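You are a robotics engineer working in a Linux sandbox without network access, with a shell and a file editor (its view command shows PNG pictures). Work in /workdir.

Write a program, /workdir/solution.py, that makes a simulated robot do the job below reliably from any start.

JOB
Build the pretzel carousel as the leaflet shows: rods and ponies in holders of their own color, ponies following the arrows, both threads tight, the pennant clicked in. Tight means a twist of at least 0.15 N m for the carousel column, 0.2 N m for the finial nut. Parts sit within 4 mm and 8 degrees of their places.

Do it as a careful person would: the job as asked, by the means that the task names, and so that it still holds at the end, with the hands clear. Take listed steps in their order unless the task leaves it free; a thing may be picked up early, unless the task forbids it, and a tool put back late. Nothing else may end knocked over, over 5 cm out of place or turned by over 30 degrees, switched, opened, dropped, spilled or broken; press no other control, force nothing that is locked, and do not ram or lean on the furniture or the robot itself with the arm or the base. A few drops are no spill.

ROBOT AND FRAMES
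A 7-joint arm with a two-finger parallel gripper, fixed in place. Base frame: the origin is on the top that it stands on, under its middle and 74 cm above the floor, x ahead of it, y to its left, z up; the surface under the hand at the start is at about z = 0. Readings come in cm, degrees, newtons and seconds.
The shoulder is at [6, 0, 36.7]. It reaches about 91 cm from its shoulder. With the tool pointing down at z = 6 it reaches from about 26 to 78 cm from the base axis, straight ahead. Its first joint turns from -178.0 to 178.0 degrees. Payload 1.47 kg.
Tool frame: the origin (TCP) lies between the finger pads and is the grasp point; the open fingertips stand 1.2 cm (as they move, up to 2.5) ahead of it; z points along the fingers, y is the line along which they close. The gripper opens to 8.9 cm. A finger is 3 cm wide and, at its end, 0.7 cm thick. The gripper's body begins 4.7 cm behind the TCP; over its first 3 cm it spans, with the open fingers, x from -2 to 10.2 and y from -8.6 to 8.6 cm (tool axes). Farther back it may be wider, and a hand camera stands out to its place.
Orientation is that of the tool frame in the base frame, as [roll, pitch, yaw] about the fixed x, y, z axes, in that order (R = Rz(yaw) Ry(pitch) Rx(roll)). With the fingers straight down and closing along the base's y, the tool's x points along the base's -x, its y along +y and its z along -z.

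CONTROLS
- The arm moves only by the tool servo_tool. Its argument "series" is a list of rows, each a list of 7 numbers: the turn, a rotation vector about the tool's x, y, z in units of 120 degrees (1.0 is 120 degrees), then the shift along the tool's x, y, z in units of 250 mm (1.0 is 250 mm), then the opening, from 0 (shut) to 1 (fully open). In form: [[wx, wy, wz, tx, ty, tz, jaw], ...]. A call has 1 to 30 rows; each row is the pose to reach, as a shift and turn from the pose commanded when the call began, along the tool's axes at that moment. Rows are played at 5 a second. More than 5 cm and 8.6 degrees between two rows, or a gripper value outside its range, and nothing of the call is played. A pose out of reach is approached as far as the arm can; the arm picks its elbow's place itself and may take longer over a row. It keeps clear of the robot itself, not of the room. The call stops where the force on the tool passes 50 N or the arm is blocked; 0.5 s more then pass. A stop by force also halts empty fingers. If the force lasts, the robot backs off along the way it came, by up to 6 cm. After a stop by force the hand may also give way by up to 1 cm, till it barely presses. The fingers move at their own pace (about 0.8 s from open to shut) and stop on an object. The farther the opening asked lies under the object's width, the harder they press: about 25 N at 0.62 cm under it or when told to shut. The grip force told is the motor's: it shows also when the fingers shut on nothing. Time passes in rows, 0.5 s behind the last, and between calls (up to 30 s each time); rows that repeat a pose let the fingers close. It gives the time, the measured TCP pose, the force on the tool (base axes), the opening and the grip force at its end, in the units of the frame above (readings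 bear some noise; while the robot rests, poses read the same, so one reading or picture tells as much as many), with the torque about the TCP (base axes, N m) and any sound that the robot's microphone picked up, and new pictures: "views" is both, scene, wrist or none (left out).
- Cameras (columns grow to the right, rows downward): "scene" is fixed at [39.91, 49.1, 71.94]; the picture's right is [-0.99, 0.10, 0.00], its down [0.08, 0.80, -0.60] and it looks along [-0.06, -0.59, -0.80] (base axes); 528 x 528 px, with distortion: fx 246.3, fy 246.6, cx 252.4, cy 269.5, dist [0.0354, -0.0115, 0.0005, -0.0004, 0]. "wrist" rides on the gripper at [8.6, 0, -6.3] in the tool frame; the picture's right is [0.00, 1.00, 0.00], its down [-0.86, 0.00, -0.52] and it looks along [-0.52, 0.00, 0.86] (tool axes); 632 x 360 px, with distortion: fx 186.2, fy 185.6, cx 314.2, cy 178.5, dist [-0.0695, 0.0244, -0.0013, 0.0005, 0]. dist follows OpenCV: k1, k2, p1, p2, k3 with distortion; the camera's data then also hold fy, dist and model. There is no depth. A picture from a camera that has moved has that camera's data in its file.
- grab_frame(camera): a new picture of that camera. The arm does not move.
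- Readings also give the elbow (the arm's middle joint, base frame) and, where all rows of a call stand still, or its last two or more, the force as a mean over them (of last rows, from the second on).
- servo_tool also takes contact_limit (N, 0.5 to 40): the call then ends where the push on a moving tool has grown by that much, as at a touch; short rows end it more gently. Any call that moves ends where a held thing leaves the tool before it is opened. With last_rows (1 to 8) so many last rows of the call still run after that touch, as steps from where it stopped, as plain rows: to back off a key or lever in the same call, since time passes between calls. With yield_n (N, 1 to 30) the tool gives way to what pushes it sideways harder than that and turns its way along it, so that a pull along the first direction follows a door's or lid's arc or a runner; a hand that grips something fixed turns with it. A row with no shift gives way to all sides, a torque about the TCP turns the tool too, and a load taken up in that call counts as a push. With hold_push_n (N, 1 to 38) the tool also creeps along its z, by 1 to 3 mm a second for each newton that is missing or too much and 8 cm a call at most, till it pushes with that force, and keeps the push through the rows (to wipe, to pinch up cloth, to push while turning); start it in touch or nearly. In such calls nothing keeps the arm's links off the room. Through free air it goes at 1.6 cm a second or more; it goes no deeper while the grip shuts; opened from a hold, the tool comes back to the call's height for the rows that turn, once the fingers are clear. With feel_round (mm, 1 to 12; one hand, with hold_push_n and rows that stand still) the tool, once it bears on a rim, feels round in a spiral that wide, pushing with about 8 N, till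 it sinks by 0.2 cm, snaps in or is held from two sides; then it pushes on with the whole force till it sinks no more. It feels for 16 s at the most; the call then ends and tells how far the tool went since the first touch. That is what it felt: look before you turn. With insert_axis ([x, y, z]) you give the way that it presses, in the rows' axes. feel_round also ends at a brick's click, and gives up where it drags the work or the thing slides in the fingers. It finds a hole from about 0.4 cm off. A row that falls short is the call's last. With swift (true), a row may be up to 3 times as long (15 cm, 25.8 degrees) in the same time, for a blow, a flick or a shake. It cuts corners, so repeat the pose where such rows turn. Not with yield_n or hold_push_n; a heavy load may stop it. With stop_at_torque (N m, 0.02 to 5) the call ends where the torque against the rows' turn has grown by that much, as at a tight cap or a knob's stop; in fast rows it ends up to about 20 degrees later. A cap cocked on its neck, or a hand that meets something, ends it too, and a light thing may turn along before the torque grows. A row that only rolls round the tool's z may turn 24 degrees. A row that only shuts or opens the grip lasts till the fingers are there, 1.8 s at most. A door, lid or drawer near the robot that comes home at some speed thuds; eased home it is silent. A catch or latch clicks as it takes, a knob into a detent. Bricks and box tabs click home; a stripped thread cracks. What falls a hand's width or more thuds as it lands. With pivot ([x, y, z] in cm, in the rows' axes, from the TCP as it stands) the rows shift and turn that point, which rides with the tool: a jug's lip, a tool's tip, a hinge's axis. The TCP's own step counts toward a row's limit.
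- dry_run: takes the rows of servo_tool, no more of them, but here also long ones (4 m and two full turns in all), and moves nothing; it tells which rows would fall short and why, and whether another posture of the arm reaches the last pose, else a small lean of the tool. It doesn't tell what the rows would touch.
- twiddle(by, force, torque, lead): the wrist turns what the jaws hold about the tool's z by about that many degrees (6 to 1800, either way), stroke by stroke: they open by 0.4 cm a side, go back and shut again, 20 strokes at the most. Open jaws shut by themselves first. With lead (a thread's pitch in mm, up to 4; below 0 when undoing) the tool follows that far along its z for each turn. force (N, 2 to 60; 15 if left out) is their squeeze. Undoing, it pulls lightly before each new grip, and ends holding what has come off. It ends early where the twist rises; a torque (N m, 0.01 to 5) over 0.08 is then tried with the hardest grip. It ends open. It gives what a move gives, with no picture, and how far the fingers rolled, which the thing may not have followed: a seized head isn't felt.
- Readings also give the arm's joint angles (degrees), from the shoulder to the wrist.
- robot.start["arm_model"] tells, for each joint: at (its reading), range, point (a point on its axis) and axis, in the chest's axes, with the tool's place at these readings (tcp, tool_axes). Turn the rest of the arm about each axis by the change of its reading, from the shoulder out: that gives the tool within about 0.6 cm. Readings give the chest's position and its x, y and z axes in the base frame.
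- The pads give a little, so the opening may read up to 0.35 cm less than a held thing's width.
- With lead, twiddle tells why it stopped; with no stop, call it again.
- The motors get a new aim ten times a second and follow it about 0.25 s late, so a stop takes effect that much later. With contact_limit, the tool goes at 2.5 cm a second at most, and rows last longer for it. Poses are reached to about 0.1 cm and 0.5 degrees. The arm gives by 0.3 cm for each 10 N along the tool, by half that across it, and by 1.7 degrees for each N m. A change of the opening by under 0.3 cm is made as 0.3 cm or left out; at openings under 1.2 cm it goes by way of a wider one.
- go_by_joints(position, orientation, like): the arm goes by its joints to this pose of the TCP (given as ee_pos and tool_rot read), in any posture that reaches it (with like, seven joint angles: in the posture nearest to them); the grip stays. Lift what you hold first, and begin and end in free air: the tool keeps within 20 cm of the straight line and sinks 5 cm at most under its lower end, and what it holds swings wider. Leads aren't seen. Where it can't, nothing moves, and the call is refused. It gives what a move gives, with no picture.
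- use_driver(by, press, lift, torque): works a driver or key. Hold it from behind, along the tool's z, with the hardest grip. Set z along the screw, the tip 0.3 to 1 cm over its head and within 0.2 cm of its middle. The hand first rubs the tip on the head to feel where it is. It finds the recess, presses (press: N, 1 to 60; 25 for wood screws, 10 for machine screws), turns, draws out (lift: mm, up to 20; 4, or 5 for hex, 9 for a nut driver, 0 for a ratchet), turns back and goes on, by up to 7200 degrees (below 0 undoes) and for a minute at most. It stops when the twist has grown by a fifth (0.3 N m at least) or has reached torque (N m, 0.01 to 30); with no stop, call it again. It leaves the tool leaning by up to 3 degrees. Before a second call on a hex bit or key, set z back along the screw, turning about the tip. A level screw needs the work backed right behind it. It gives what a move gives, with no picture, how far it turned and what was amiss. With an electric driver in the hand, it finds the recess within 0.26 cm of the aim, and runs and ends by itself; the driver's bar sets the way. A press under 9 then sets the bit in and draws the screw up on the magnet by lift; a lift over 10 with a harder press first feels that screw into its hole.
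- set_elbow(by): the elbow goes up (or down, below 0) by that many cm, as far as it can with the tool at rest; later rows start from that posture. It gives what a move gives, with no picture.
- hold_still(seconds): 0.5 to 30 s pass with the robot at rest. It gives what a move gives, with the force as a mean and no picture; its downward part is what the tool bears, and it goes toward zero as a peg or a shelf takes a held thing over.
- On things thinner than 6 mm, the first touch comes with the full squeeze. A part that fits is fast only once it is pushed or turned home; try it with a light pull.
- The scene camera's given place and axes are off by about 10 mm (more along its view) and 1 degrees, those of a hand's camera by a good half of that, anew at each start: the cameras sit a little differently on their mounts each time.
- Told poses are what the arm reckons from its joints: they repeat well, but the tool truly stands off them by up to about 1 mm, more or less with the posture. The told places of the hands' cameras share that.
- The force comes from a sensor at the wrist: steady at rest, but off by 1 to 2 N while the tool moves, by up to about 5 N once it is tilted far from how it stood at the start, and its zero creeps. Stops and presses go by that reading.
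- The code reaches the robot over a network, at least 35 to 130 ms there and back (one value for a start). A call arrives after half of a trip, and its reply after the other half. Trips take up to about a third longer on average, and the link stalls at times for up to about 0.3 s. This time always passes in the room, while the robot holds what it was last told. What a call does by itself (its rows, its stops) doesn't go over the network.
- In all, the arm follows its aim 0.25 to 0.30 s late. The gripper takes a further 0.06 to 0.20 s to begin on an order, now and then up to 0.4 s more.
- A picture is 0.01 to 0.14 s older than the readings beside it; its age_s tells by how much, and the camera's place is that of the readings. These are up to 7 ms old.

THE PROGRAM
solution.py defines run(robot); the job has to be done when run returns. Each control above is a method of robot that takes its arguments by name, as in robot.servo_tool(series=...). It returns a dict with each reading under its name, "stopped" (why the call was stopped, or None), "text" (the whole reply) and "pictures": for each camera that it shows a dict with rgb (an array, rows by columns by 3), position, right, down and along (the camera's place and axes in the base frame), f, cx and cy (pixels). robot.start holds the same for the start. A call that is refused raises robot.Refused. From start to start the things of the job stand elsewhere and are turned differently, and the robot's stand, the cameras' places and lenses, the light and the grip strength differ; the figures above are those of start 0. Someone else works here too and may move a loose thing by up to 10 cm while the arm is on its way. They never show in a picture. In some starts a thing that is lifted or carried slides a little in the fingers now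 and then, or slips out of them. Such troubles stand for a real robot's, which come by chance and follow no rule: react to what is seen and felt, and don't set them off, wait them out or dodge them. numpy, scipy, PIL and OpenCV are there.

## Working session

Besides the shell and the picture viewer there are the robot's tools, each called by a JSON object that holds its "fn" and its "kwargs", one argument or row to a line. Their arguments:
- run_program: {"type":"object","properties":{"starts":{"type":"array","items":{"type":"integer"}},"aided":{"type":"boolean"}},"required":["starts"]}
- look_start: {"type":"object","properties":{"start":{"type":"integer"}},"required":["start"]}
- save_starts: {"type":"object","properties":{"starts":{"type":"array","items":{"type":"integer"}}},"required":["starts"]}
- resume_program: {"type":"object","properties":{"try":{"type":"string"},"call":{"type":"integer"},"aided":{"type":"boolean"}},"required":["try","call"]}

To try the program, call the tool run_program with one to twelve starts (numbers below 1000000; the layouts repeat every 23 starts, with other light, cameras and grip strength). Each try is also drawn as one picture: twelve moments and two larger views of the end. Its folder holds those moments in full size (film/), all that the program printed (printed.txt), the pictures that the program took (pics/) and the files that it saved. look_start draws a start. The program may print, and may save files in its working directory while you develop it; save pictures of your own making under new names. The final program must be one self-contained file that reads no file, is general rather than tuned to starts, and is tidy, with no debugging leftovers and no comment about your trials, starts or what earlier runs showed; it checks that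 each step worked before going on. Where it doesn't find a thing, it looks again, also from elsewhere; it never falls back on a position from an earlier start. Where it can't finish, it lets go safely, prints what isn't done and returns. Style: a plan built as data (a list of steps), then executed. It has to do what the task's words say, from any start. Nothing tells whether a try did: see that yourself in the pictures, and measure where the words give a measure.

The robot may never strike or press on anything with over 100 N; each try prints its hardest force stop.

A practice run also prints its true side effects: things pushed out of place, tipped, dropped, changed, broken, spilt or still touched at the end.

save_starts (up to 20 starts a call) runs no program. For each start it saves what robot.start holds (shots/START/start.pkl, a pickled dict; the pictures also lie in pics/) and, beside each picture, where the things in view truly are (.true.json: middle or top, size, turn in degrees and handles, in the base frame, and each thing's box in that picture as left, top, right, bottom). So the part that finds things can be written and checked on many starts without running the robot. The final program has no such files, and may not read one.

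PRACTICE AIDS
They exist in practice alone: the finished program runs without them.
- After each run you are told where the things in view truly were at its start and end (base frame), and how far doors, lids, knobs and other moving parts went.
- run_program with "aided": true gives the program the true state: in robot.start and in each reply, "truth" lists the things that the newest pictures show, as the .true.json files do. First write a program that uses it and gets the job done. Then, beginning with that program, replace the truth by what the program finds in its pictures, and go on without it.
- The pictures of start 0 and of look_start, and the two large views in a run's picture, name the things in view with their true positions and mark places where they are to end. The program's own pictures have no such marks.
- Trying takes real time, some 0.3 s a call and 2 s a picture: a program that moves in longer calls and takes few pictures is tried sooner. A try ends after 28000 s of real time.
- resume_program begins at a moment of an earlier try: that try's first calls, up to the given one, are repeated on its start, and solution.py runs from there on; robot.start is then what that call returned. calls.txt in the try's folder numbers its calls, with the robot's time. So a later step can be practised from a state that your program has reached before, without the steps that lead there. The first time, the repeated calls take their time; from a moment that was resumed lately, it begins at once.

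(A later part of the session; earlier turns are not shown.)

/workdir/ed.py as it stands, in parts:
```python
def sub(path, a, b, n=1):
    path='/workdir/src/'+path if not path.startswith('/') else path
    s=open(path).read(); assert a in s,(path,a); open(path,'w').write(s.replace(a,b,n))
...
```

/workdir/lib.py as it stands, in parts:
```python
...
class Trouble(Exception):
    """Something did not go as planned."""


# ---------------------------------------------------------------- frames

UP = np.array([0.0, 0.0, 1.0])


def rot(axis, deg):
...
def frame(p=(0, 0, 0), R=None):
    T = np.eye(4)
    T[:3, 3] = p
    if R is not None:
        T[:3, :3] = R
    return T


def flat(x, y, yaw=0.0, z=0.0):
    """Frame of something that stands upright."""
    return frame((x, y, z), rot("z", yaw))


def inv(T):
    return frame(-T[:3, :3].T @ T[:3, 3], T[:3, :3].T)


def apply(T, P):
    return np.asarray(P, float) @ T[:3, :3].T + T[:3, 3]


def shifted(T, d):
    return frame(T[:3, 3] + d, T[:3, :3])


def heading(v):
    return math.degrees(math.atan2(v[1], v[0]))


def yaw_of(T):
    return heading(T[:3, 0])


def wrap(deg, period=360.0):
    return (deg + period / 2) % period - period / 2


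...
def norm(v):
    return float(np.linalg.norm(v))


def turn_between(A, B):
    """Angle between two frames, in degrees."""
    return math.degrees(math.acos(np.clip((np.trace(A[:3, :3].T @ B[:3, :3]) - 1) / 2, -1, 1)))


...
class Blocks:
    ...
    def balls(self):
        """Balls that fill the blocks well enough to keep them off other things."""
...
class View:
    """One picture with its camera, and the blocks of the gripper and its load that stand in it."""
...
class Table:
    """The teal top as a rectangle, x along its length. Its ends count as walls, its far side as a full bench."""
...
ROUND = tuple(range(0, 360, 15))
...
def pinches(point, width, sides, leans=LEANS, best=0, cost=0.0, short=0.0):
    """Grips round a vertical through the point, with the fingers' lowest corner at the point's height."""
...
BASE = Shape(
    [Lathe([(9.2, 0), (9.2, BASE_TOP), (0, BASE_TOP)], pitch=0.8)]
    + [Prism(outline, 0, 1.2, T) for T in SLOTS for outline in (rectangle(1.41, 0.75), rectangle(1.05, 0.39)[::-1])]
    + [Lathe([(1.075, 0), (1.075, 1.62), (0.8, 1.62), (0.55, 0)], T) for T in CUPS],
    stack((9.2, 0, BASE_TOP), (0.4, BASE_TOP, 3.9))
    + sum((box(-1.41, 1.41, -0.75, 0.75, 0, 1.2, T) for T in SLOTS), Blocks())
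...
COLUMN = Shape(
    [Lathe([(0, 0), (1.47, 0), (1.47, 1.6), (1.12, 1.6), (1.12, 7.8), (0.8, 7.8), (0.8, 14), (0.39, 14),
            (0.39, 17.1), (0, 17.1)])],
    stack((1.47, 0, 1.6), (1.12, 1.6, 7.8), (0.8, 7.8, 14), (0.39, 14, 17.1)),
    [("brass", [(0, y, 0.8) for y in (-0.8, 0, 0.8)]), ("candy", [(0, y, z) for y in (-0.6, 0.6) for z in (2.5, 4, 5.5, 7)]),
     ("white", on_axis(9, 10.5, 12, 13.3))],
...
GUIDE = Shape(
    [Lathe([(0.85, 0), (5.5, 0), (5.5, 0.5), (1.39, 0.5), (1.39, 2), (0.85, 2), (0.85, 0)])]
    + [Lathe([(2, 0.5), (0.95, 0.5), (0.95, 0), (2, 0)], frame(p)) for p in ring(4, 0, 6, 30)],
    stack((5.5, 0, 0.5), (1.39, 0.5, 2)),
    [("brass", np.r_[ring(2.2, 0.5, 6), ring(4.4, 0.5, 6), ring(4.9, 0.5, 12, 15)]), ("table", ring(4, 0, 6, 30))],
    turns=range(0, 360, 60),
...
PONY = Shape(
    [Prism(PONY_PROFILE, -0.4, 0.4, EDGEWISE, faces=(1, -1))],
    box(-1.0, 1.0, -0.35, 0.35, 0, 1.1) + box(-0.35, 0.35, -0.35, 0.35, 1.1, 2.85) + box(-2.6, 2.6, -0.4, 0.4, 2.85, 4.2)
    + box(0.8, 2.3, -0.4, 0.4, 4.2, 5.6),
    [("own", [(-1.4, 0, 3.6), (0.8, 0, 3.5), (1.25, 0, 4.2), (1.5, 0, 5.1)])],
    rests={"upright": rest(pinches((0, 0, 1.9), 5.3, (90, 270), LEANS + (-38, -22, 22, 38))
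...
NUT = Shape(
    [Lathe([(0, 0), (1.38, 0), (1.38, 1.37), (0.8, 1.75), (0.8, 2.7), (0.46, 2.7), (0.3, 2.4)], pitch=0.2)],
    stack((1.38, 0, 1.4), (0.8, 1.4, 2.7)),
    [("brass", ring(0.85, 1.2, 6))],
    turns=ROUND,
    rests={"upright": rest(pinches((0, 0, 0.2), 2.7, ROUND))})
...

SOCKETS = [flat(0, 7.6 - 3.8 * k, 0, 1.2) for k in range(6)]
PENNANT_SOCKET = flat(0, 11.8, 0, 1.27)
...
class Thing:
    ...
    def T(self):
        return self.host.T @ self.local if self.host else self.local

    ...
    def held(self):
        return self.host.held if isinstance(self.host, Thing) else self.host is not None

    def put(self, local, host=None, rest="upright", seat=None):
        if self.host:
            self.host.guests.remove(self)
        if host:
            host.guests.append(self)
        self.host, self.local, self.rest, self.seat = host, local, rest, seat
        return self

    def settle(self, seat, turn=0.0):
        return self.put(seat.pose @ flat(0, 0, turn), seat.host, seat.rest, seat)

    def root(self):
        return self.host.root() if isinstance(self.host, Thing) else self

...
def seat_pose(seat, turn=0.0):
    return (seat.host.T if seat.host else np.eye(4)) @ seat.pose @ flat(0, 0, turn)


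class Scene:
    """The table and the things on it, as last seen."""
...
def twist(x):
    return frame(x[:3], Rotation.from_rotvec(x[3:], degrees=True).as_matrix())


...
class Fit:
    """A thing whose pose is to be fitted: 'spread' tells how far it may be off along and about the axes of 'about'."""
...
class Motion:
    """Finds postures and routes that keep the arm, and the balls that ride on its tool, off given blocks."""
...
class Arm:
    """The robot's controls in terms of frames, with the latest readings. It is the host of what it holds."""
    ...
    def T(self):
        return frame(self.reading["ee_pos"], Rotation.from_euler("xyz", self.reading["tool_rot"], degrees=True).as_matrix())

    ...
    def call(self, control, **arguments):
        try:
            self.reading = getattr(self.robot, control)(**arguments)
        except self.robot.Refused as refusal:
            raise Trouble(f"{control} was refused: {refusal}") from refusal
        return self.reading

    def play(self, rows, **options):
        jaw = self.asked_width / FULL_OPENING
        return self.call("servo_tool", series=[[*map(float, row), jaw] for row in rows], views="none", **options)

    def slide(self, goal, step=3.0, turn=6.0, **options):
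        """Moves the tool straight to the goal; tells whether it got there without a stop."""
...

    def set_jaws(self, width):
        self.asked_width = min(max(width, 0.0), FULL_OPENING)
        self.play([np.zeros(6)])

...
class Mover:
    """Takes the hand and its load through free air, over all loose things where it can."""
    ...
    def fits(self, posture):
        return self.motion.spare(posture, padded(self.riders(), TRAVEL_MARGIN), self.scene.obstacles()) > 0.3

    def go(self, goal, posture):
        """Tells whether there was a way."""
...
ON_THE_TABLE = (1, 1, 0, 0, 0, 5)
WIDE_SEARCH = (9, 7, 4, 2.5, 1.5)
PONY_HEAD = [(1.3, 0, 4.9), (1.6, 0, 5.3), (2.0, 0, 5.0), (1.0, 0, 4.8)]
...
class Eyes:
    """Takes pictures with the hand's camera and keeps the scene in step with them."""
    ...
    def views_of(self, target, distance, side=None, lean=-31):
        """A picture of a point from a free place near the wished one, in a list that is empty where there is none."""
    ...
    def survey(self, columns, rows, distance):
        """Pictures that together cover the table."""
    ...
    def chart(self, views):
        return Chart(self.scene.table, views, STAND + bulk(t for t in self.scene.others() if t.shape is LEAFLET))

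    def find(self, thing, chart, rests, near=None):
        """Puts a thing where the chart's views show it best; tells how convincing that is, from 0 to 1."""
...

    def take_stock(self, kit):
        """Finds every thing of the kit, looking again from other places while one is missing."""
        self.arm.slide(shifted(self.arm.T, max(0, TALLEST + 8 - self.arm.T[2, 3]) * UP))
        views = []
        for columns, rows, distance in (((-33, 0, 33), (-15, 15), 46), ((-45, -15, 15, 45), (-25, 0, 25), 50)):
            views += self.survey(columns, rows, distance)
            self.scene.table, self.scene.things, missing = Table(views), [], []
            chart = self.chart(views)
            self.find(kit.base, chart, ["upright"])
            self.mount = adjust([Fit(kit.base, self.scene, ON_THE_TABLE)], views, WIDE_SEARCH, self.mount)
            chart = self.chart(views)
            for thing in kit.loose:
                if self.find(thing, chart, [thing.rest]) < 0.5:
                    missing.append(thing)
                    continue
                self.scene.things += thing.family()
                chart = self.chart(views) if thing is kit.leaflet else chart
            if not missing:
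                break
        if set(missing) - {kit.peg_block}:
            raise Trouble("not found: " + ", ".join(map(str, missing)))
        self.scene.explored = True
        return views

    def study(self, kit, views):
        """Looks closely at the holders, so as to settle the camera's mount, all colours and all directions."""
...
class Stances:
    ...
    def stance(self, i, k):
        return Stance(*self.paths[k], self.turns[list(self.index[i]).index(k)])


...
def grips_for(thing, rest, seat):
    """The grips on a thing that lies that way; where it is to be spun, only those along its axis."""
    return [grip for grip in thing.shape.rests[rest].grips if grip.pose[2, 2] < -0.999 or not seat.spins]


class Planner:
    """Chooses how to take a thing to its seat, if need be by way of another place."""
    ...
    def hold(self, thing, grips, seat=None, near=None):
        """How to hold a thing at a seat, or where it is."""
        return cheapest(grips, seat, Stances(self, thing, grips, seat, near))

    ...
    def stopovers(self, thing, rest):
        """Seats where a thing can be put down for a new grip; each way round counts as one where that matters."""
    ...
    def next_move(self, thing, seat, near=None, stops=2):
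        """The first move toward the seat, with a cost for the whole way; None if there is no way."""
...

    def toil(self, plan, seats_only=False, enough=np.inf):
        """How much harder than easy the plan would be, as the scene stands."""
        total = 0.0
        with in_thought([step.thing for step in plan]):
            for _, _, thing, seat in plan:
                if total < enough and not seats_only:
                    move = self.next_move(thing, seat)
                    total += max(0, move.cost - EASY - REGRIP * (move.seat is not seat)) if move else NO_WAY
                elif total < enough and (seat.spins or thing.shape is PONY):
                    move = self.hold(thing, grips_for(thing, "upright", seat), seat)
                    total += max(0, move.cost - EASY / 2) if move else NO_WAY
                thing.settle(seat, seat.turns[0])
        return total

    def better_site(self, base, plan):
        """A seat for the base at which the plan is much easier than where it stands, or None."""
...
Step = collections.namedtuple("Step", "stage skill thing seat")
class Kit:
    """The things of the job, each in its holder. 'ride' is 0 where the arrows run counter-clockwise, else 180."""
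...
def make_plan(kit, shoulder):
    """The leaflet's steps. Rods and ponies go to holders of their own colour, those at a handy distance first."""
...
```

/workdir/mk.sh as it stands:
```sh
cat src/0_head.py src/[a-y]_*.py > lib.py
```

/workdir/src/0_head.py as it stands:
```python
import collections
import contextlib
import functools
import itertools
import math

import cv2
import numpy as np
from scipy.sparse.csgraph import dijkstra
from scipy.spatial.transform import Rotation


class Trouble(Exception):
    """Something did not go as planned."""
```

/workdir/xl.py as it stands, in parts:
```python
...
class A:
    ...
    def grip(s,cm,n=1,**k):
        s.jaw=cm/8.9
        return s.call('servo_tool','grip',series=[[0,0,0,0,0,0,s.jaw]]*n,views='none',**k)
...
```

```bash
cd /workdir && grep -v TRUTH runs/013_start21/log.txt | cut -c1-170 | tail -19; grep -v TRUTH runs/018_start21/log.txt | cut -c1-200 | sed -n 14,50p; grep -v TRUTH runs/019_start21/log.txt | cut -c1-170 | head -24
```

```text
    ['mean force: [-1.59, 2.99, 0.3]']
servo  t 196.3 [47.58, 1.22, 8.93] [-179.9, 35.1, -1.1] F [-0.8, 2.8, -0.1] T [0.09, -0.01, 0.12] w 2.21 28.1 q [2, 39, -2, 103, 2, 72, 1]
    ['mean force: [-0.72, 2.97, 0.02]']
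servo  t 197.7 [47.54, 1.2, 8.94] [179.9, 35.1, -4.2] F [-0.2, 3.4, 0.2] T [0.02, -0.02, 0.19] w 2.21 28.1 q [2, 39, -2, 104, 4, 72, 2]
    ['mean force: [-0.08, 2.94, 0.14]']
servo  t 199.2 [47.52, 1.2, 8.97] [179.9, 35.1, -6.9] F [-1.7, 2.5, -0.1] T [0.19, 0.07, 0.21] w 2.16 27.1 q [1, 39, -2, 104, 5, 72, 3]
    ['mean force: [-1.21, 2.35, -0.15]']
servo  t 200.6 [47.57, 1.15, 8.98] [-179.9, 34.8, -10.0] F [-1.6, 2.3, 0.1] T [0.0, 0.01, 0.22] w 2.21 28.2 q [1, 39, -2, 104, 7, 72, 5]
    ['mean force: [-1.61, 2.33, 0.22]']
servo  t 202.8 [47.53, 1.13, 8.98] [-179.9, 34.7, -13.0] F [1.8, 0.2, -3.5] T [0.0, -0.02, 0.14] w 2.21 27.9 q [0, 38, -2, 105, 8, 71, 6]
    ['mean force: [0.96, 0.64, -0.82]']
servo  t 204.3 [47.47, 1.14, 8.98] [180.0, 35.2, -15.8] F [-1.0, 1.9, -2.7] T [0.02, 0.04, 0.19] w 2.21 27.7 q [0, 38, -2, 105, 10, 71, 7]
    ['mean force: [-0.79, 1.73, -2.61]']
servo  t 206.0 [47.55, 1.06, 8.98] [179.9, 35.1, -19.1] F [-2.1, -0.2, -0.1] T [0.02, 0.01, 0.24] w 2.21 27.4 q [-1, 38, -3, 105, 11, 71, 9]
    ['mean force: [-1.8, 0.25, -0.11]']
servo  t 207.4 [47.55, 1.03, 8.99] [-180.0, 34.9, -22.0] F [0.8, -0.1, 0.0] T [0.0, -0.01, 0.23] w 2.21 28.1 q [-1, 38, -3, 106, 13, 70, 10]
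    ['mean force: [0.4, -0.22, 0.0]']
servo  t 208.8 [47.51, 1.02, 9.0] [180.0, 34.8, -25.2] F [1.5, -2.2, 0.0] T [0.0, 0.0, 0.1] w 2.21 27.8 q [-2, 37, -3, 107, 14, 70, 11]
    ['mean force: [1.37, -1.92, -0.02]']
    ['the tool went since the first touch: [-0.33, -0.14, -3.08]', 'stopped in row 3: it sank and bears again, or is held from two sides']
servo grip t 358.4 [46.72, 1.31, 20.62] [179.9, -30.2, 0.2] F [-0.1, -0.1, 0.1] T [0.02, 0.01, 0.0] w 4.51 0.0 q [-9, -8, 9, 165, -9, -7, 9]
servo  t 359.8 [46.71, 1.27, 30.63] [179.9, -30.3, 0.2] F [0.0, -0.2, 0.3] T [0.04, 0.03, 0.02] w 4.51 0.1 q [4, -28, -2, 159, -6, 18, 6]
go_by  like [33. 25.  0. 97.  0. 58.  3.] t 362.7 [54.65, 31.28, 24.68] [-179.9, 0.2, 29.9] F [0.1, -0.7, -0.2] T [0.11, 0.01, 0.0] w 4.51 0.0 q [32, 25, 1, 97, 0, 58, 3]
servo  t 365.2 [54.65, 31.46, 6.63] [-179.9, -0.1, 29.9] F [0.0, -0.1, -0.2] T [0.04, 0.01, 0.0] w 4.51 0.0 q [32, 43, 1, 101, -1, 36, 4]
servo  t 367.7 [54.52, 31.34, 2.72] [-179.9, -0.1, 29.9] F [0.2, -0.4, 0.0] T [0.08, 0.03, 0.0] w 4.51 0.1 q [32, 48, 1, 100, -2, 32, 4]
servo grip t 369.1 [54.51, 31.37, 2.7] [179.7, 0.0, 30.4] F [0.1, 0.1, 0.1] T [0.0, 0.03, 0.0] w 2.69 27.6 q [32, 48, 1, 99, -2, 32, 4]
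servo  t 371.1 [54.51, 31.3, 24.73] [179.7, 0.0, 30.4] F [-0.1, -0.2, -0.6] T [0.04, -0.01, -0.01] w 2.69 27.7 q [31, 25, 2, 98, -1, 58, 4]
go_by  like [  2.  -6.   0. 136.   0.  50.   2.] t 373.4 [47.22, 1.36, 25.74] [-179.9, 0.1, 0.1] F [0.2, -0.1, -1.1] T [0.04, 0.04, 0.0] w 2.69 27.8 q [2, -6, 0, 135, 0, 50, 2]
servo  t 375.2 [47.2, 1.14, 23.16] [179.8, -0.2, -0.4] F [-0.2, -0.3, -0.7] T [0.06, -0.03, 0.0] w 2.69 28.0 q [2, -3, 0, 138, 0, 46, 2]
servo IN t 376.8 [47.07, 1.14, 22.35] [179.8, -0.2, 0.2] F [-0.4, 0.4, 0.3] T [0.06, 0.03, 0.0] w 2.69 27.6 q [2, -2, 0, 138, 0, 44, 2]
    ['stopped in row 5: TOUCH']
twidd  t 439.2 [47.17, 1.19, 21.85] [179.7, 0.2, -150.7] F [0.3, 0.0, -0.1] T [0.02, 0.03, 0.01] w 4.15 0.1 q [-1, -2, 3, 138, 1, 43, 152]
    ['fingers rolled: 1050.0', 'strokes: 7']
twidd  t 499.8 [47.14, 1.22, 21.44] [-179.3, 0.4, -150.8] F [-0.4, -0.5, 0.0] T [0.09, -0.07, 0.0] w 4.15 0.1 q [-2, -2, 3, 139, 0, 42, 153]
    ['fingers rolled: 900.0', 'strokes: 6']
twidd  t 534.9 [47.11, 1.26, 21.31] [-179.7, -0.7, -66.4] F [-0.4, 0.0, -0.2] T [0.01, -0.06, 0.0] w 4.15 0.0 q [0, -1, 2, 139, -1, 42, 69]
    ['fingers rolled: 309.0', 'strokes: 4', 'stopped: the twist at the wrist rose to the torque asked for']
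servo  t 536.7 [47.09, 1.27, 21.29] [179.8, 0.1, 30.0] F [0.1, -0.6, 0.0] T [0.09, 0.01, 0.0] w 3.65 0.0 q [1, -1, 1, 139, 0, 42, -28]
servo grip t 537.9 [47.13, 1.21, 21.31] [179.7, 0.1, 29.9] F [1.4, -2.7, 0.0] T [0.06, 0.0, -0.03] w 2.76 27.4 q [1, -1, 1, 139, 0, 42, -28]
servo  t 539.3 [47.17, 1.23, 21.31] [179.8, -0.1, 27.0] F [2.2, -2.6, 0.3] T [0.03, 0.01, 0.03] w 2.76 28.0 q [1, -1, 1, 139, 0, 42, -25]
servo  t 540.7 [47.15, 1.22, 21.31] [179.7, -0.2, 24.0] F [1.2, -3.4, -0.2] T [0.04, -0.01, 0.16] w 2.71 27.8 q [1, -1, 1, 139, 0, 42, -22]
servo  t 542.1 [47.18, 1.23, 21.32] [179.8, 0.1, 21.1] F [1.4, -3.8, 0.2] T [0.11, -0.06, 0.24] w 2.71 28.7 q [1, -1, 1, 138, 0, 42, -19]
servo  t 543.5 [47.16, 1.23, 21.31] [179.8, 0.0, 18.5] F [1.4, -3.7, -0.1] T [0.04, -0.03, 0.23] w 2.71 28.2 q [1, -1, 1, 139, 0, 42, -16]
servo  t 544.9 [47.11, 1.22, 21.32] [180.0, 0.0, 15.4] F [1.0, -2.1, -0.1] T [0.01, 0.0, 0.38] w 2.71 27.9 q [0, -1, 1, 139, 0, 42, -14]
servo  t 546.3 [47.13, 1.23, 21.31] [179.9, 0.0, 12.3] F [0.6, -1.9, 0.4] T [0.12, -0.03, 0.28] w 2.76 28.4 q [0, -1, 1, 139, 0, 42, -10]
servo  t 547.7 [47.16, 1.23, 21.31] [179.8, -0.1, 9.6] F [0.6, -1.9, 0.0] T [0.09, -0.02, 0.29] w 2.76 28.1 q [0, -1, 1, 139, 0, 42, -8]
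servo  t 549.1 [47.13, 1.23, 21.31] [179.7, -0.2, 6.4] F [2.7, -3.0, 0.2] T [0.06, -0.05, 0.23] w 2.81 27.6 q [0, -1, 1, 139, 0, 42, -4]
servo grip t 550.1 [47.11, 1.31, 21.33] [-179.8, -0.2, 5.9] F [-0.1, -0.2, 0.1] T [0.05, -0.03, 0.0] w 4.51 0.1 q [0, -1, 1, 139, 0, 42, -4]
servo  t 551.3 [47.1, 1.34, 27.32] [-179.9, 0.0, 5.9] F [-0.1, -0.7, 0.3] T [0.12, -0.03, 0.0] w 4.51 0.0 q [0, -7, 1, 134, 0, 53, -4]
go_by  like [ 23. -31.   0. 155.  -8.  85. -14.] t 552.8 [22.89, 3.51, 26.53] [179.7, 29.8, 40.1] F [0.2, 0.2, 0.0] T [-0.02, 0.03, 0.0] w 4.51 0.1 q [23, -31, 1, 156, -8
servo  t 554.5 [22.91, 3.58, 10.53] [-179.5, 30.3, 40.5] F [0.1, 0.2, 0.4] T [0.01, -0.02, 0.01] w 4.51 0.3 q [21, -1, 1, 164, -12, 47, -8]
servo  t 556.6 [23.03, 3.52, 12.49] [-179.9, 29.7, 0.4] F [-0.1, -0.2, 0.1] T [0.04, -0.02, -0.01] w 4.51 0.1 q [14, -5, -6, 163, 4, 52, 4]
servo  t 558.6 [22.86, 3.57, 16.43] [-179.9, 30.1, -45.3] F [-0.2, -0.2, 0.0] T [0.04, -0.03, -0.02] w 4.51 0.1 q [3, -22, -13, 168, 16, 58, 26]
servo  t 561.7 [22.94, 3.55, 10.53] [179.9, 30.0, 40.4] F [0.3, 0.1, -0.1] T [-0.01, 0.04, 0.01] w 4.51 0.1 q [20, -1, 2, 164, -13, 47, -8]
```

```bash
cd /workdir && python - <<'E'
from ed import *
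sub('j_arm.py','''            raise Trouble(f"{control} was refused: {refusal}") from refusal
        return self.reading
''','''            raise Trouble(f"{control} was refused: {refusal}") from refusal
        self.clicks += any(line.startswith("heard") and ("snap" in line or "click" in line)
                           for line in self.reading["text"].splitlines())
        return self.reading
''')
sub('j_arm.py','''    def set_jaws(self, width):''','''    def ease_to(self, goal, contact_limit):
        """Like slide, but slowly, and it mends what the first move left."""
        for _ in range(3):
            if not self.slide(goal, 0.4, contact_limit=contact_limit):
                return False
            if norm((self.T - goal)[:3, 3]) < 0.1:
                break
        return True

    def set_jaws(self, width):''')
sub('l_eyes.py','''    def take_stock(self, kit):''','''    def sees(self, thing, views, spread, about=None):
        """Fits a thing to the views; tells whether it is there, or gives None where too little of it would show."""
        before, fit = thing.local, Fit(thing, self.scene, spread, about)
        adjust([fit], views, (6, 4, 2.5, 1.5))
        if fit.count < 12 or fit.match < 0.45:
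            thing.local = before
        return None if fit.count < 12 else fit.match >= 0.45

    def track(self, thing, views):
        """Like sees, for a thing together with the holder that it stands in."""
        seen = self.sees(thing.root(), views, NEARLY_KNOWN)
        return self.sees(thing, views, IN_A_HOLDER) if thing.host else seen

    def check_load(self, thing, views):
        """Notes it where the held thing has plainly slid in the fingers."""
        before, still = thing.local, Fit(thing, self.scene, np.zeros(6))
        adjust([still], views, (1.5,))
        slid = Fit(thing, self.scene, IN_THE_FINGERS, self.arm.T)
        adjust([slid], views, (6, 6, 4, 2.5, 1.5))
        if slid.count < 12 or slid.match < max(0.5, still.match + 0.2):
            thing.local = before

    def locate(self, thing, seats=()):
        """Looks for a thing that is not where it was: in the given seats, near its last place, then anywhere."""
        last, rest, views = thing.T, thing.rest, []
        for turn in (0, 90, None):
            side = heading(last[:3, 3] - self.motion.kin.shoulder) + (turn or 0)
            views += (self.survey((-33, 0, 33), (-15, 15), 46) if turn is None else
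                      sum((self.views_of(last[:3, 3] * (1, 1, 0), 36, side + s) for s in (-45, 45)), []))
            for seat, turn_there in seats:
                if self.track(thing.settle(seat, turn_there), views):
                    return
            rests = [rest] if thing.guests else thing.shape.rests
            if views and self.find(thing.put(last), self.chart(views), rests, None if turn is None else last[:3, 3]) > 0.5:
                return
        thing.put(last, rest=rest)
        raise Trouble(f"the {thing} can't be found")

    def take_stock(self, kit):''')
sub('l_eyes.py','''WIDE_SEARCH =''','''NEARLY_KNOWN = (0.4, 0.4, 0, 0, 0, 2)
IN_A_HOLDER = (0.1, 0.1, 0, 1, 1, 1)
IN_THE_FINGERS = (0.4, 0.03, 0.4, 0.3, 4, 0.3)
WIDE_SEARCH =''')
open('src/n_hands.py','w').write('''# ---------------------------------------------------------------- taking and putting

TOUCH = 3.0
BUMP = 7.0


class Hands:
    """Takes things and puts them in their seats, by sight and by touch."""

    def __init__(self, eyes, planner):
        self.eyes, self.planner, self.mover, self.arm = eyes, planner, eyes.mover, eyes.arm
        self.grip, self.way_back = None, []

    def come_down(self, stance, aim):
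        """Follows a stance's path down to its gate, toward the tool pose that aim() makes out; gives that pose."""
        tool, gate, clear = stance.path
        if not self.mover.go(clear, stance.posture):
            raise Trouble("there is no free way")
        lift, out = (gate - tool)[:3, 3], (clear - gate)[:3, 3]
        self.way_back = [clear[:3, 3]]
        for offset in (lift + out * np.clip((3.5 - lift[2]) / norm(out), 0, 1), lift):
            goal = aim()
            if norm((goal - tool)[:3, 3]) > 1.0 or turn_between(goal, tool) > 9:
                raise Trouble("things don't stand as planned")
            if not self.arm.slide(shifted(goal, offset), contact_limit=BUMP):
                raise Trouble("something is in the way")
        self.way_back.insert(0, goal[:3, 3] + lift)
        return goal

    def withdraw(self):
        """Goes back the way the hand came."""
        while self.way_back:
            self.arm.slide(frame(self.way_back.pop(0), self.arm.T[:3, :3]), 1.2)

    def enclose(self, thing, grip, stance):
        """Brings the open fingers round a thing."""
        def aim():
            if self.eyes.track(thing, [self.eyes.look()]) is False:
                raise Missing(thing)
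            return thing.T @ grip.pose

        self.arm.set_jaws(grip.opening)
        goal = self.come_down(stance, aim)
        if not self.arm.ease_to(goal, TOUCH + 1) and norm((self.arm.T - goal)[:3, 3]) > 0.25:
            raise Trouble(f"the fingers don't get round the {thing}")
        self.grip = grip

    def holds(self):
        return -0.45 < self.arm.width - self.grip.width < 0.35

    def shut(self, thing):
        self.arm.set_jaws(0)
        if not self.holds():
            self.arm.set_jaws(self.grip.opening)
            raise Trouble(f"the fingers didn't get the {thing}")

    def check_hold(self, thing):
        if not self.holds():
            raise Missing(thing)

    def take(self, thing, grip, stance):
        self.enclose(thing, grip, stance)
        self.shut(thing)
        off = inv(self.arm.T) @ thing.T @ grip.pose
        off = np.r_[off[:3, 3], Rotation.from_matrix(off[:3, :3]).as_rotvec(degrees=True)] * (1, 0, 1, 0, 1, 0)
        thing.put(twist(off) @ inv(grip.pose) @ flat(0, 0, grip.swivel), self.arm, thing.rest, thing.seat)
        self.withdraw()
        self.check_hold(thing)

    def lower(self, thing, seat, stance):
        """Lets the held thing down till it bears in the seat; gives its turn there."""
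        turn = min(seat.turns, key=lambda turn: turn_between(seat_pose(seat, turn) @ inv(thing.local), stance.path[0]))

        def aim():
            self.check_hold(thing)
            views = [self.eyes.look()]
            self.eyes.check_load(thing, views)
            if seat.host and self.eyes.sees(seat.host, views, NEARLY_KNOWN) is False:
                raise Missing(seat.host)
            return seat_pose(seat, turn) @ inv(thing.local)

        goal = self.come_down(stance, aim)
        self.arm.ease_to(shifted(goal, seat.lift * UP), BUMP)
        self.arm.slide(shifted(goal, -0.6 * seat.depth * UP), 0.25, contact_limit=TOUCH)
        for _ in range(3):
            if (self.arm.T - goal)[2, 3] > seat.depth / 2 and seat.host:
                self.arm.play([np.zeros(6)] * 3, hold_push_n=5, feel_round=4, insert_axis=(-self.arm.T[2, :3]).tolist())
        self.check_hold(thing)
        if abs((self.arm.T - goal)[2, 3]) > seat.depth / 2:
            raise Trouble(f"the {thing} doesn't go in")
        return turn

    def let_go(self, thing, seat, turn):
        thing.settle(seat, turn)
        self.arm.set_jaws(self.grip.opening)
        self.withdraw()

    def bring(self, thing, seat):
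        """Takes a thing to its seat, by way of other places where it needs a new grip. Ends with it still held."""
        for _ in range(4):
            if thing.held:
                move = self.planner.put_down(thing, self.grip._replace(pose=inv(thing.local)), seat, self.arm.joints)
            else:
                move = self.planner.next_move(thing, seat, self.arm.joints)
            if not move:
                break
            if not thing.held:
                self.take(thing, move.grip, move.stances[0])
            turn = self.lower(thing, move.seat, move.stances[-1])
            if move.seat is seat:
                return turn
            self.let_go(thing, move.seat, turn)
        raise Trouble(f"no grip serves for the {thing}")

    def press(self, force, most, done=lambda: False):
        """Pushes straight down, bit by bit, till done, or till the force or the longest way is reached."""
        start, zero = self.arm.T, self.arm.reading["contact_force"][2]
        step = np.r_[np.zeros(3), -0.1 / 25 * start[2, :3]]
        for _ in range(25):
            if done() or self.arm.reading["contact_force"][2] - zero > force or (start - self.arm.T)[2, 3] > most:
                break
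            self.arm.play([step, step])

    def wrench(self, thing, enough):
        """Turns the enclosed thing clockwise about its axis till the twist is enough; gives the twist that was felt."""
        def twist_now():
            lever = (self.arm.T - thing.T)[:3, 3] / 100
            return self.arm.reading["torque"][2] + np.cross(lever, self.arm.reading["contact_force"])[2]

        zero, felt = twist_now(), [0.0, 0.0]
        self.shut(thing)
        axis, start = frame(thing.T[:3, 3]), shifted(self.arm.T, -0.1 * UP)
        for angle in range(3, 37, 3):
            self.arm.slide(axis @ flat(0, 0, -angle) @ inv(axis) @ start, turn=1.6)
            felt.append(twist_now() - zero)
            if sorted(felt)[-2] > enough:
                break
        self.arm.set_jaws(self.grip.opening)
        self.arm.slide(shifted(start, 0.1 * UP))
        return sorted(felt)[-2]


''')
sub('0_head.py','''    """Something did not go as planned."""
''','''    """Something did not go as planned."""


class Missing(Trouble):
    def __init__(self, thing):
        super().__init__(f"the {thing} is not where it was")
        self.thing = thing
''')
sub('m_plan.py','''    def toil(self''','''    def put_down(self, thing, grip, seat, near):
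        """How to bring a thing that is already in the hand to the seat, or else to any other place."""
        seats = [seat] * (grip.pose[2, 2] < -0.998 or not seat.spins)
        seats += [stopover for rest in dict.fromkeys(["upright", thing.rest]) for stopover in self.stopovers(thing, rest)]
        return next(filter(None, (self.hold(thing, [grip], place, near) for place in seats)), None)

    def toil(self''')
open('src/q_job.py','w').write('''# ---------------------------------------------------------------- the job

THREAD_PITCH = 1.35
TRIES = 6

# For each thread: how far it goes down (cm), the twist at which spinning ends, the one asked for and the one aimed at.
Thread = collections.namedtuple("Thread", "travel snug tight firm")
THREADS = {COLUMN: Thread(0.5, 0.12, 0.15, 0.21), NUT: Thread(0.85, 0.25, 0.2, 0.25)}


class Job:
    """Carries out the plan step by step, checks each step and mends what it can."""

    def __init__(self, robot):
        self.arm, self.kit, motion = Arm(robot), Kit(), Motion(robot.start)
        self.scene = Scene(Table([View(picture) for picture in robot.start["pictures"].values()]))
        self.eyes, self.planner = Eyes(Mover(self.arm, motion, self.scene)), Planner(motion, self.scene)
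        self.hands = Hands(self.eyes, self.planner)

    def prepare(self):
        """Looks the kit over and gives the plan; the base is first shifted where the hand can't get all round it."""
        self.eyes.study(self.kit, self.eyes.take_stock(self.kit))
        plan = make_plan(self.kit, self.planner.motion.kin.shoulder)
        site = self.planner.better_site(self.kit.base, plan)
        return [Step(1, "seat", self.kit.base, site)] * bool(site) + plan

    def confirm(self, thing):
        if self.eyes.track(thing, [self.eyes.look()]) is False:
            raise Missing(thing)

    def seat(self, thing, seat):
        if thing.held or thing.seat is not seat:
            self.hands.let_go(thing, seat, self.hands.bring(thing, seat))
        self.confirm(thing)

    def enclose(self, thing, grips):
        move = self.planner.hold(thing, grips, near=self.arm.joints)
        if not move:
            raise Trouble(f"the {thing} can't be reached")
        self.hands.enclose(thing, move.grip, move.stances[0])

    def screw_on(self, thing, seat):
        thread, grips = THREADS[thing.shape], thing.shape.rests["upright"].grips
        if thing.held or thing.seat is not seat:
            thing.settle(seat, self.hands.bring(thing, seat))
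        else:
            self.enclose(thing, grips_for(thing, "upright", seat))
        start = self.arm.T
        if not any(self.arm.call("twiddle", by=1800, torque=thread.snug, lead=THREAD_PITCH)["stopped"] for _ in range(5)):
            raise Trouble(f"the thread of the {thing} doesn't take")
        thing.local = shifted(seat.pose, -thread.travel * UP)
        self.arm.set_jaws(self.hands.grip.opening)
        widest = max(grip.width for grip in grips)
        if self.hands.grip.width < widest:
            self.hands.withdraw()
            self.enclose(thing, [grip for grip in grips if grip.width == widest])
        else:
            self.arm.slide(frame(self.arm.T[:3, 3], start[:3, :3]))
        felt = self.hands.wrench(thing, thread.firm)
        self.hands.withdraw()
        self.confirm(thing)
        if felt < thread.tight + 0.01:
            raise Trouble(f"the {thing} took a twist of only {felt:.2f} N m")

    def click_in(self, thing, seat):
        def clicked():
            return self.arm.clicks > before

        before = self.arm.clicks
        if thing.held or thing.seat is not seat:
            turn = self.hands.bring(thing, seat)
            self.hands.press(12, 0.6, clicked)
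            self.hands.let_go(thing, seat, turn)
        if not clicked():
            self.enclose(thing, PENNANT_PUSHES)
            self.hands.press(38, 1.5, clicked)
            self.hands.withdraw()
        self.confirm(thing)
        if not clicked():
            raise Trouble(f"the {thing} didn't click")

    def recover(self, step, trouble):
        """Gets the hand free and finds again what has gone astray."""
        thing, lost = step.thing, getattr(trouble, "thing", None)
        if thing.held and not self.hands.holds():
            lost = thing.put(thing.T, None, thing.rest, thing.seat)
        if not thing.held:
            self.arm.set_jaws(max(self.arm.width, 2.0))
        self.hands.withdraw()
        if lost:
            seats = [(seat, turn) for seat in (lost.seat, step.seat) if seat and seat.host and lost is thing for turn in seat.turns[:2]]
            if lost.host and not self.eyes.sees(lost.root(), [self.eyes.look()], NEARLY_KNOWN):
                self.eyes.locate(lost.root())
            self.eyes.locate(lost, seats)

    def carry_out(self, step):
        for _ in range(TRIES):
            try:
                getattr(self, step.skill)(step.thing, step.seat)
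                print(f"step {step.stage}: the {step.thing} is in place")
                return
            except Trouble as trouble:
                print(f"step {step.stage}: {trouble}")
                self.recover(step, trouble)
        raise Trouble(f"step {step.stage} failed for the {step.thing}")


def run(robot):
    job = Job(robot)
    try:
        for step in job.prepare():
            job.carry_out(step)
    except Trouble as trouble:
        print("not done:", trouble)
''')
sub('f_shapes.py','''SOCKETS = [''','''PENNANT_PUSHES = [grip._replace(opening=0) for grip in pinches((0, 0, 4.9), 0, ROUND, (-15, 0, 15))]

SOCKETS = [''')
E
sed -i 's/^cat .*/cat src\/0_head.py src\/[a-y]_*.py > lib.py/' mk.sh; sh mk.sh; python -c "import lib"; tail -5 src/p_kit.py | cat -A | tail -3
cat > devrun.py <<'E'
# development: runs lib's job with logging of calls and fits
import sys; sys.path.insert(0,'/workdir')
import lib, dev, pickle, numpy as np, builtins, traceback, time, resource
from lib import *
def main(robot):
    pickle.dump(dict(robot.start),open('start.pkl','wb'))
    r=dev.Spy(robot); P=dev.P; t0=time.time()
    def pr(*a):
        P('##',*a,'[%.0fs]'%(time.time()-t0)); builtins.print(*a)
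    lib.print=pr
    adj=lib.adjust
    def adjust(fits,views,*a,**k):
        B=[f.thing.T for f in fits]; out=adj(fits,views,*a,**k)
        if len(fits)==1 and getattr(r,'busy',0):
            f=fits[0]; t=f.thing; D=inv(f.about)@t.T@inv(B[0])@f.about; e=''
            c=[x for x in (r.truth or []) if x['name'].split()[-1]==t.name.split()[-1]]
            if c:
                mid=apply(t.T,(t.shape.balls[:,:3].min(0)+t.shape.balls[:,:3].max(0))/2*(0,0,1)); x=min(c,key=lambda x:norm(mid-x['centre']))
                e='| err %s z0 %.1f/%.1f tilt %s'%(np.round(mid-x['centre'],2)[:2],t.T[2,3],x['foot_top_z'][0],x['tilt'])
                if t.shape in(BASE,GUIDE,PONY): e+=' dyaw %.1f'%wrap(yaw_of(t.T)-x['yaw'],60)
            P('   fit',t,'HELD' if t.held else '','n%d m%.2f'%(f.count,f.match),np.round(D[:3,3],2),np.round(Rotation.from_matrix(D[:3,:3]).as_rotvec(degrees=True),1),e)
        return out
    lib.adjust=adjust
    prep=Job.prepare
    def prepare(s):
        plan=prep(s); r.busy=1; r.job=s; r.plan=plan; pr('prepared',len(plan)); return plan
    Job.prepare=prepare
    look=Eyes.look
    def look2(s):
        v=look(s)
        pickle.dump(dict(mount=s.mount,things=[(t.name,t.colour,t.T,t.held,t.rest) for t in s.scene.things]),open('s%03d.pkl'%(r.n-1),'wb')); return v
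    Eyes.look=look2
    try: lib.run(r)
    except Exception: P(traceback.format_exc()); raise
    finally: P('## end real %.0fs cpu %.0fs mem %d'%(time.time()-t0,time.process_time(),resource.getrusage(0).ru_maxrss/1024))
E
cat > solution.py <<'E'
import sys; sys.path.insert(0,'/workdir')
import devrun
def run(robot): devrun.main(robot)
E
```

```text
               Step(8, "click_in", kit.pennant, on_column(20.6, 1.8, 0.9))])$
$
$
```

{"fn": "run_program", "kwargs": {
  "starts": [3,0],
  "aided": true
}}

```text
start 3: the program ran to its end; ended at 679 s after 324 calls; force stops 0; side effects: cr pony is still touched; picture: runs/026_start3/film.png
truly, at the start (base frame, cm): carousel base middle [18.7, -35.5, 2.1], turned 94.0 degrees; rod guide middle [17.3, -52.6, 1.0], turned 88.0 degrees; pink pretzel rod middle [34.5, -18.8, 7.4], turned -86.0 degrees; white pretzel rod middle [23.1, -19.7, 7.4], turned -86.0 degrees; pink pretzel rod middle [30.7, -19.1, 7.4], turned -86.0 degrees; white pretzel rod middle [19.3, -19.9, 7.4], turned -86.0 degrees; pink pretzel rod middle [26.9, -19.4, 7.4], turned -86.0 degrees; white pretzel rod middle [15.6, -20.2, 7.4], turned -86.0 degrees; blue pony middle [29.3, -1.7, 4.0], turned 99.0 degrees; yellow pony middle [23.4, -2.7, 4.0], turned 99.0 degrees; purple pony middle [17.5, -3.7, 4.0], turned 99.0 degrees; blue pony middle [27.9, 6.8, 4.0], turned 99.0 degrees; yellow pony middle [22.0, 5.8, 4.0], turned 99.0 degrees; purple pony middle [16.1, 4.8, 4.0], turned 99.0 degrees; striped canopy middle [29.1, -73.4, 2.9], turned -151.0 degrees; carousel column middle [33.7, -43.2, 1.1], turned -177.0 degrees
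truly, at the end (base frame, cm): carousel base middle [18.6, -35.6, 2.1], turned 94.0 degrees; rod guide middle [18.7, -35.5, 11.4], turned 31.0 degrees; pink pretzel rod middle [16.4, -32.2, 8.8], turned -26.0 degrees; white pretzel rod middle [14.7, -35.8, 8.8], turned 107.0 degrees; pink pretzel rod middle [16.9, -39.1, 8.8], turned 141.0 degrees; white pretzel rod middle [20.9, -38.9, 8.8], turned -41.0 degrees; pink pretzel rod middle [22.6, -35.4, 8.8], turned 20.0 degrees; white pretzel rod middle [20.4, -32.0, 8.8], turned 19.0 degrees; blue pony middle [18.1, -27.9, 5.6], turned -176.0 degrees; yellow pony middle [20.1, -42.0, 26.7], turned 176.0 degrees; blue pony middle [19.1, -42.9, 5.6], turned 4.0 degrees; striped canopy middle [29.1, -73.4, 2.9], turned -151.0 degrees; carousel column middle [18.6, -35.6, 11.2], turned -84.0 degrees; finial nut middle [39.5, -50.4, 1.4], turned -86.0 degrees; pennant middle [38.5, -16.7, 3.3], turned 94.0 degrees; peg block middle [30.0, -51.5, 1.2], turned 90.0 degrees
prepared 17
step 2: the column is in place
step 3: the rod guide is in place
step 4: the pink rod is in place
step 4: the pink rod is in place
step 4: the pink rod is in place
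step 4: the white rod is in place
step 4: the white rod is in place
step 4: the white rod is in place
step 5: the blue pony is in place
step 5: the blue pony is in place
step 5: go_by_joints was refused: it found no way there; nothing moved
step 5: go_by_joints was refused: it found no way there; nothing moved
step 5: go_by_joints was refused: it found no way there; nothing moved
step 5: go_by_joints was refused: it found no way there; nothing moved
step 5: go_by_joints was refused: it found no way there; nothing moved
step 5: go_by_joints was refused: it found no way there; nothing moved
not done: step 5 failed for the yellow pony

start 0: the program ran to its end; ended at 145 s after 69 calls; force stops 0; side effects: cr column is still touched; picture: runs/026_start0/film.png
truly, at the start (base frame, cm): carousel base middle [22.5, -6.1, 2.1], turned 90.0 degrees; rod guide middle [32.3, 11.3, 1.0], turned -90.0 degrees; pink pretzel rod middle [18.5, -21.2, 7.4], turned 89.0 degrees; white pretzel rod middle [29.9, -21.4, 7.4], turned 89.0 degrees; pink pretzel rod middle [22.3, -21.3, 7.4], turned 89.0 degrees; white pretzel rod middle [33.7, -21.5, 7.4], turned 89.0 degrees; pink pretzel rod middle [26.1, -21.3, 7.4], turned 89.0 degrees; white pretzel rod middle [37.5, -21.5, 7.4], turned 89.0 degrees; blue pony middle [18.1, -31.3, 4.0], turned -118.0 degrees; yellow pony middle [23.4, -34.1, 4.0], turned -118.0 degrees; purple pony middle [28.7, -36.9, 4.0], turned -118.0 degrees; blue pony middle [14.0, -38.9, 4.0], turned -118.0 degrees; yellow pony middle [19.3, -41.7, 4.0], turned -118.0 degrees; purple pony middle [24.6, -44.5, 4.0], turned -118.0 degrees; striped canopy middle [48.8, 32.1, 2.9], turned 166.0 degrees; carousel column middle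 [13.6, 35.5, 1.1], turned -161.0 degrees
truly, at the end (base frame, cm): carousel base middle [-1.1, -32.6, 2.1], turned 111.0 degrees; rod guide middle [32.3, 11.3, 1.0], turned -90.0 degrees; pink pretzel rod middle [18.5, -21.2, 7.4], turned 89.0 degrees; white pretzel rod middle [29.9, -21.4, 7.4], turned 89.0 degrees; pink pretzel rod middle [22.3, -21.3, 7.4], turned 89.0 degrees; white pretzel rod middle [33.7, -21.5, 7.4], turned 89.0 degrees; pink pretzel rod middle [26.1, -21.3, 7.4], turned 89.0 degrees; white pretzel rod middle [37.5, -21.5, 7.4], turned 89.0 degrees; blue pony middle [18.1, -31.3, 4.0], turned -118.0 degrees; yellow pony middle [23.4, -34.1, 4.0], turned -118.0 degrees; purple pony middle [28.7, -36.9, 4.0], turned -118.0 degrees; blue pony middle [14.0, -38.9, 4.0], turned -118.0 degrees; yellow pony middle [19.3, -41.7, 4.0], turned -118.0 degrees; purple pony middle [24.6, -44.5, 4.0], turned -118.0 degrees; striped canopy middle [48.8, 32.1, 2.9], turned 166.0 degrees; carousel column middle [13.7, 35.5, 16.4], turned -163.0 degrees
prepared 18
step 1: the base is in place
step 2: go_by_joints was refused: it found no way there; nothing moved
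step 2: go_by_joints was refused: it found no way there; nothing moved
step 2: go_by_joints was refused: it found no way there; nothing moved
step 2: go_by_joints was refused: it found no way there; nothing moved
step 2: go_by_joints was refused: it found no way there; nothing moved
step 2: go_by_joints was refused: it found no way there; nothing moved
not done: step 2 failed for the column
```

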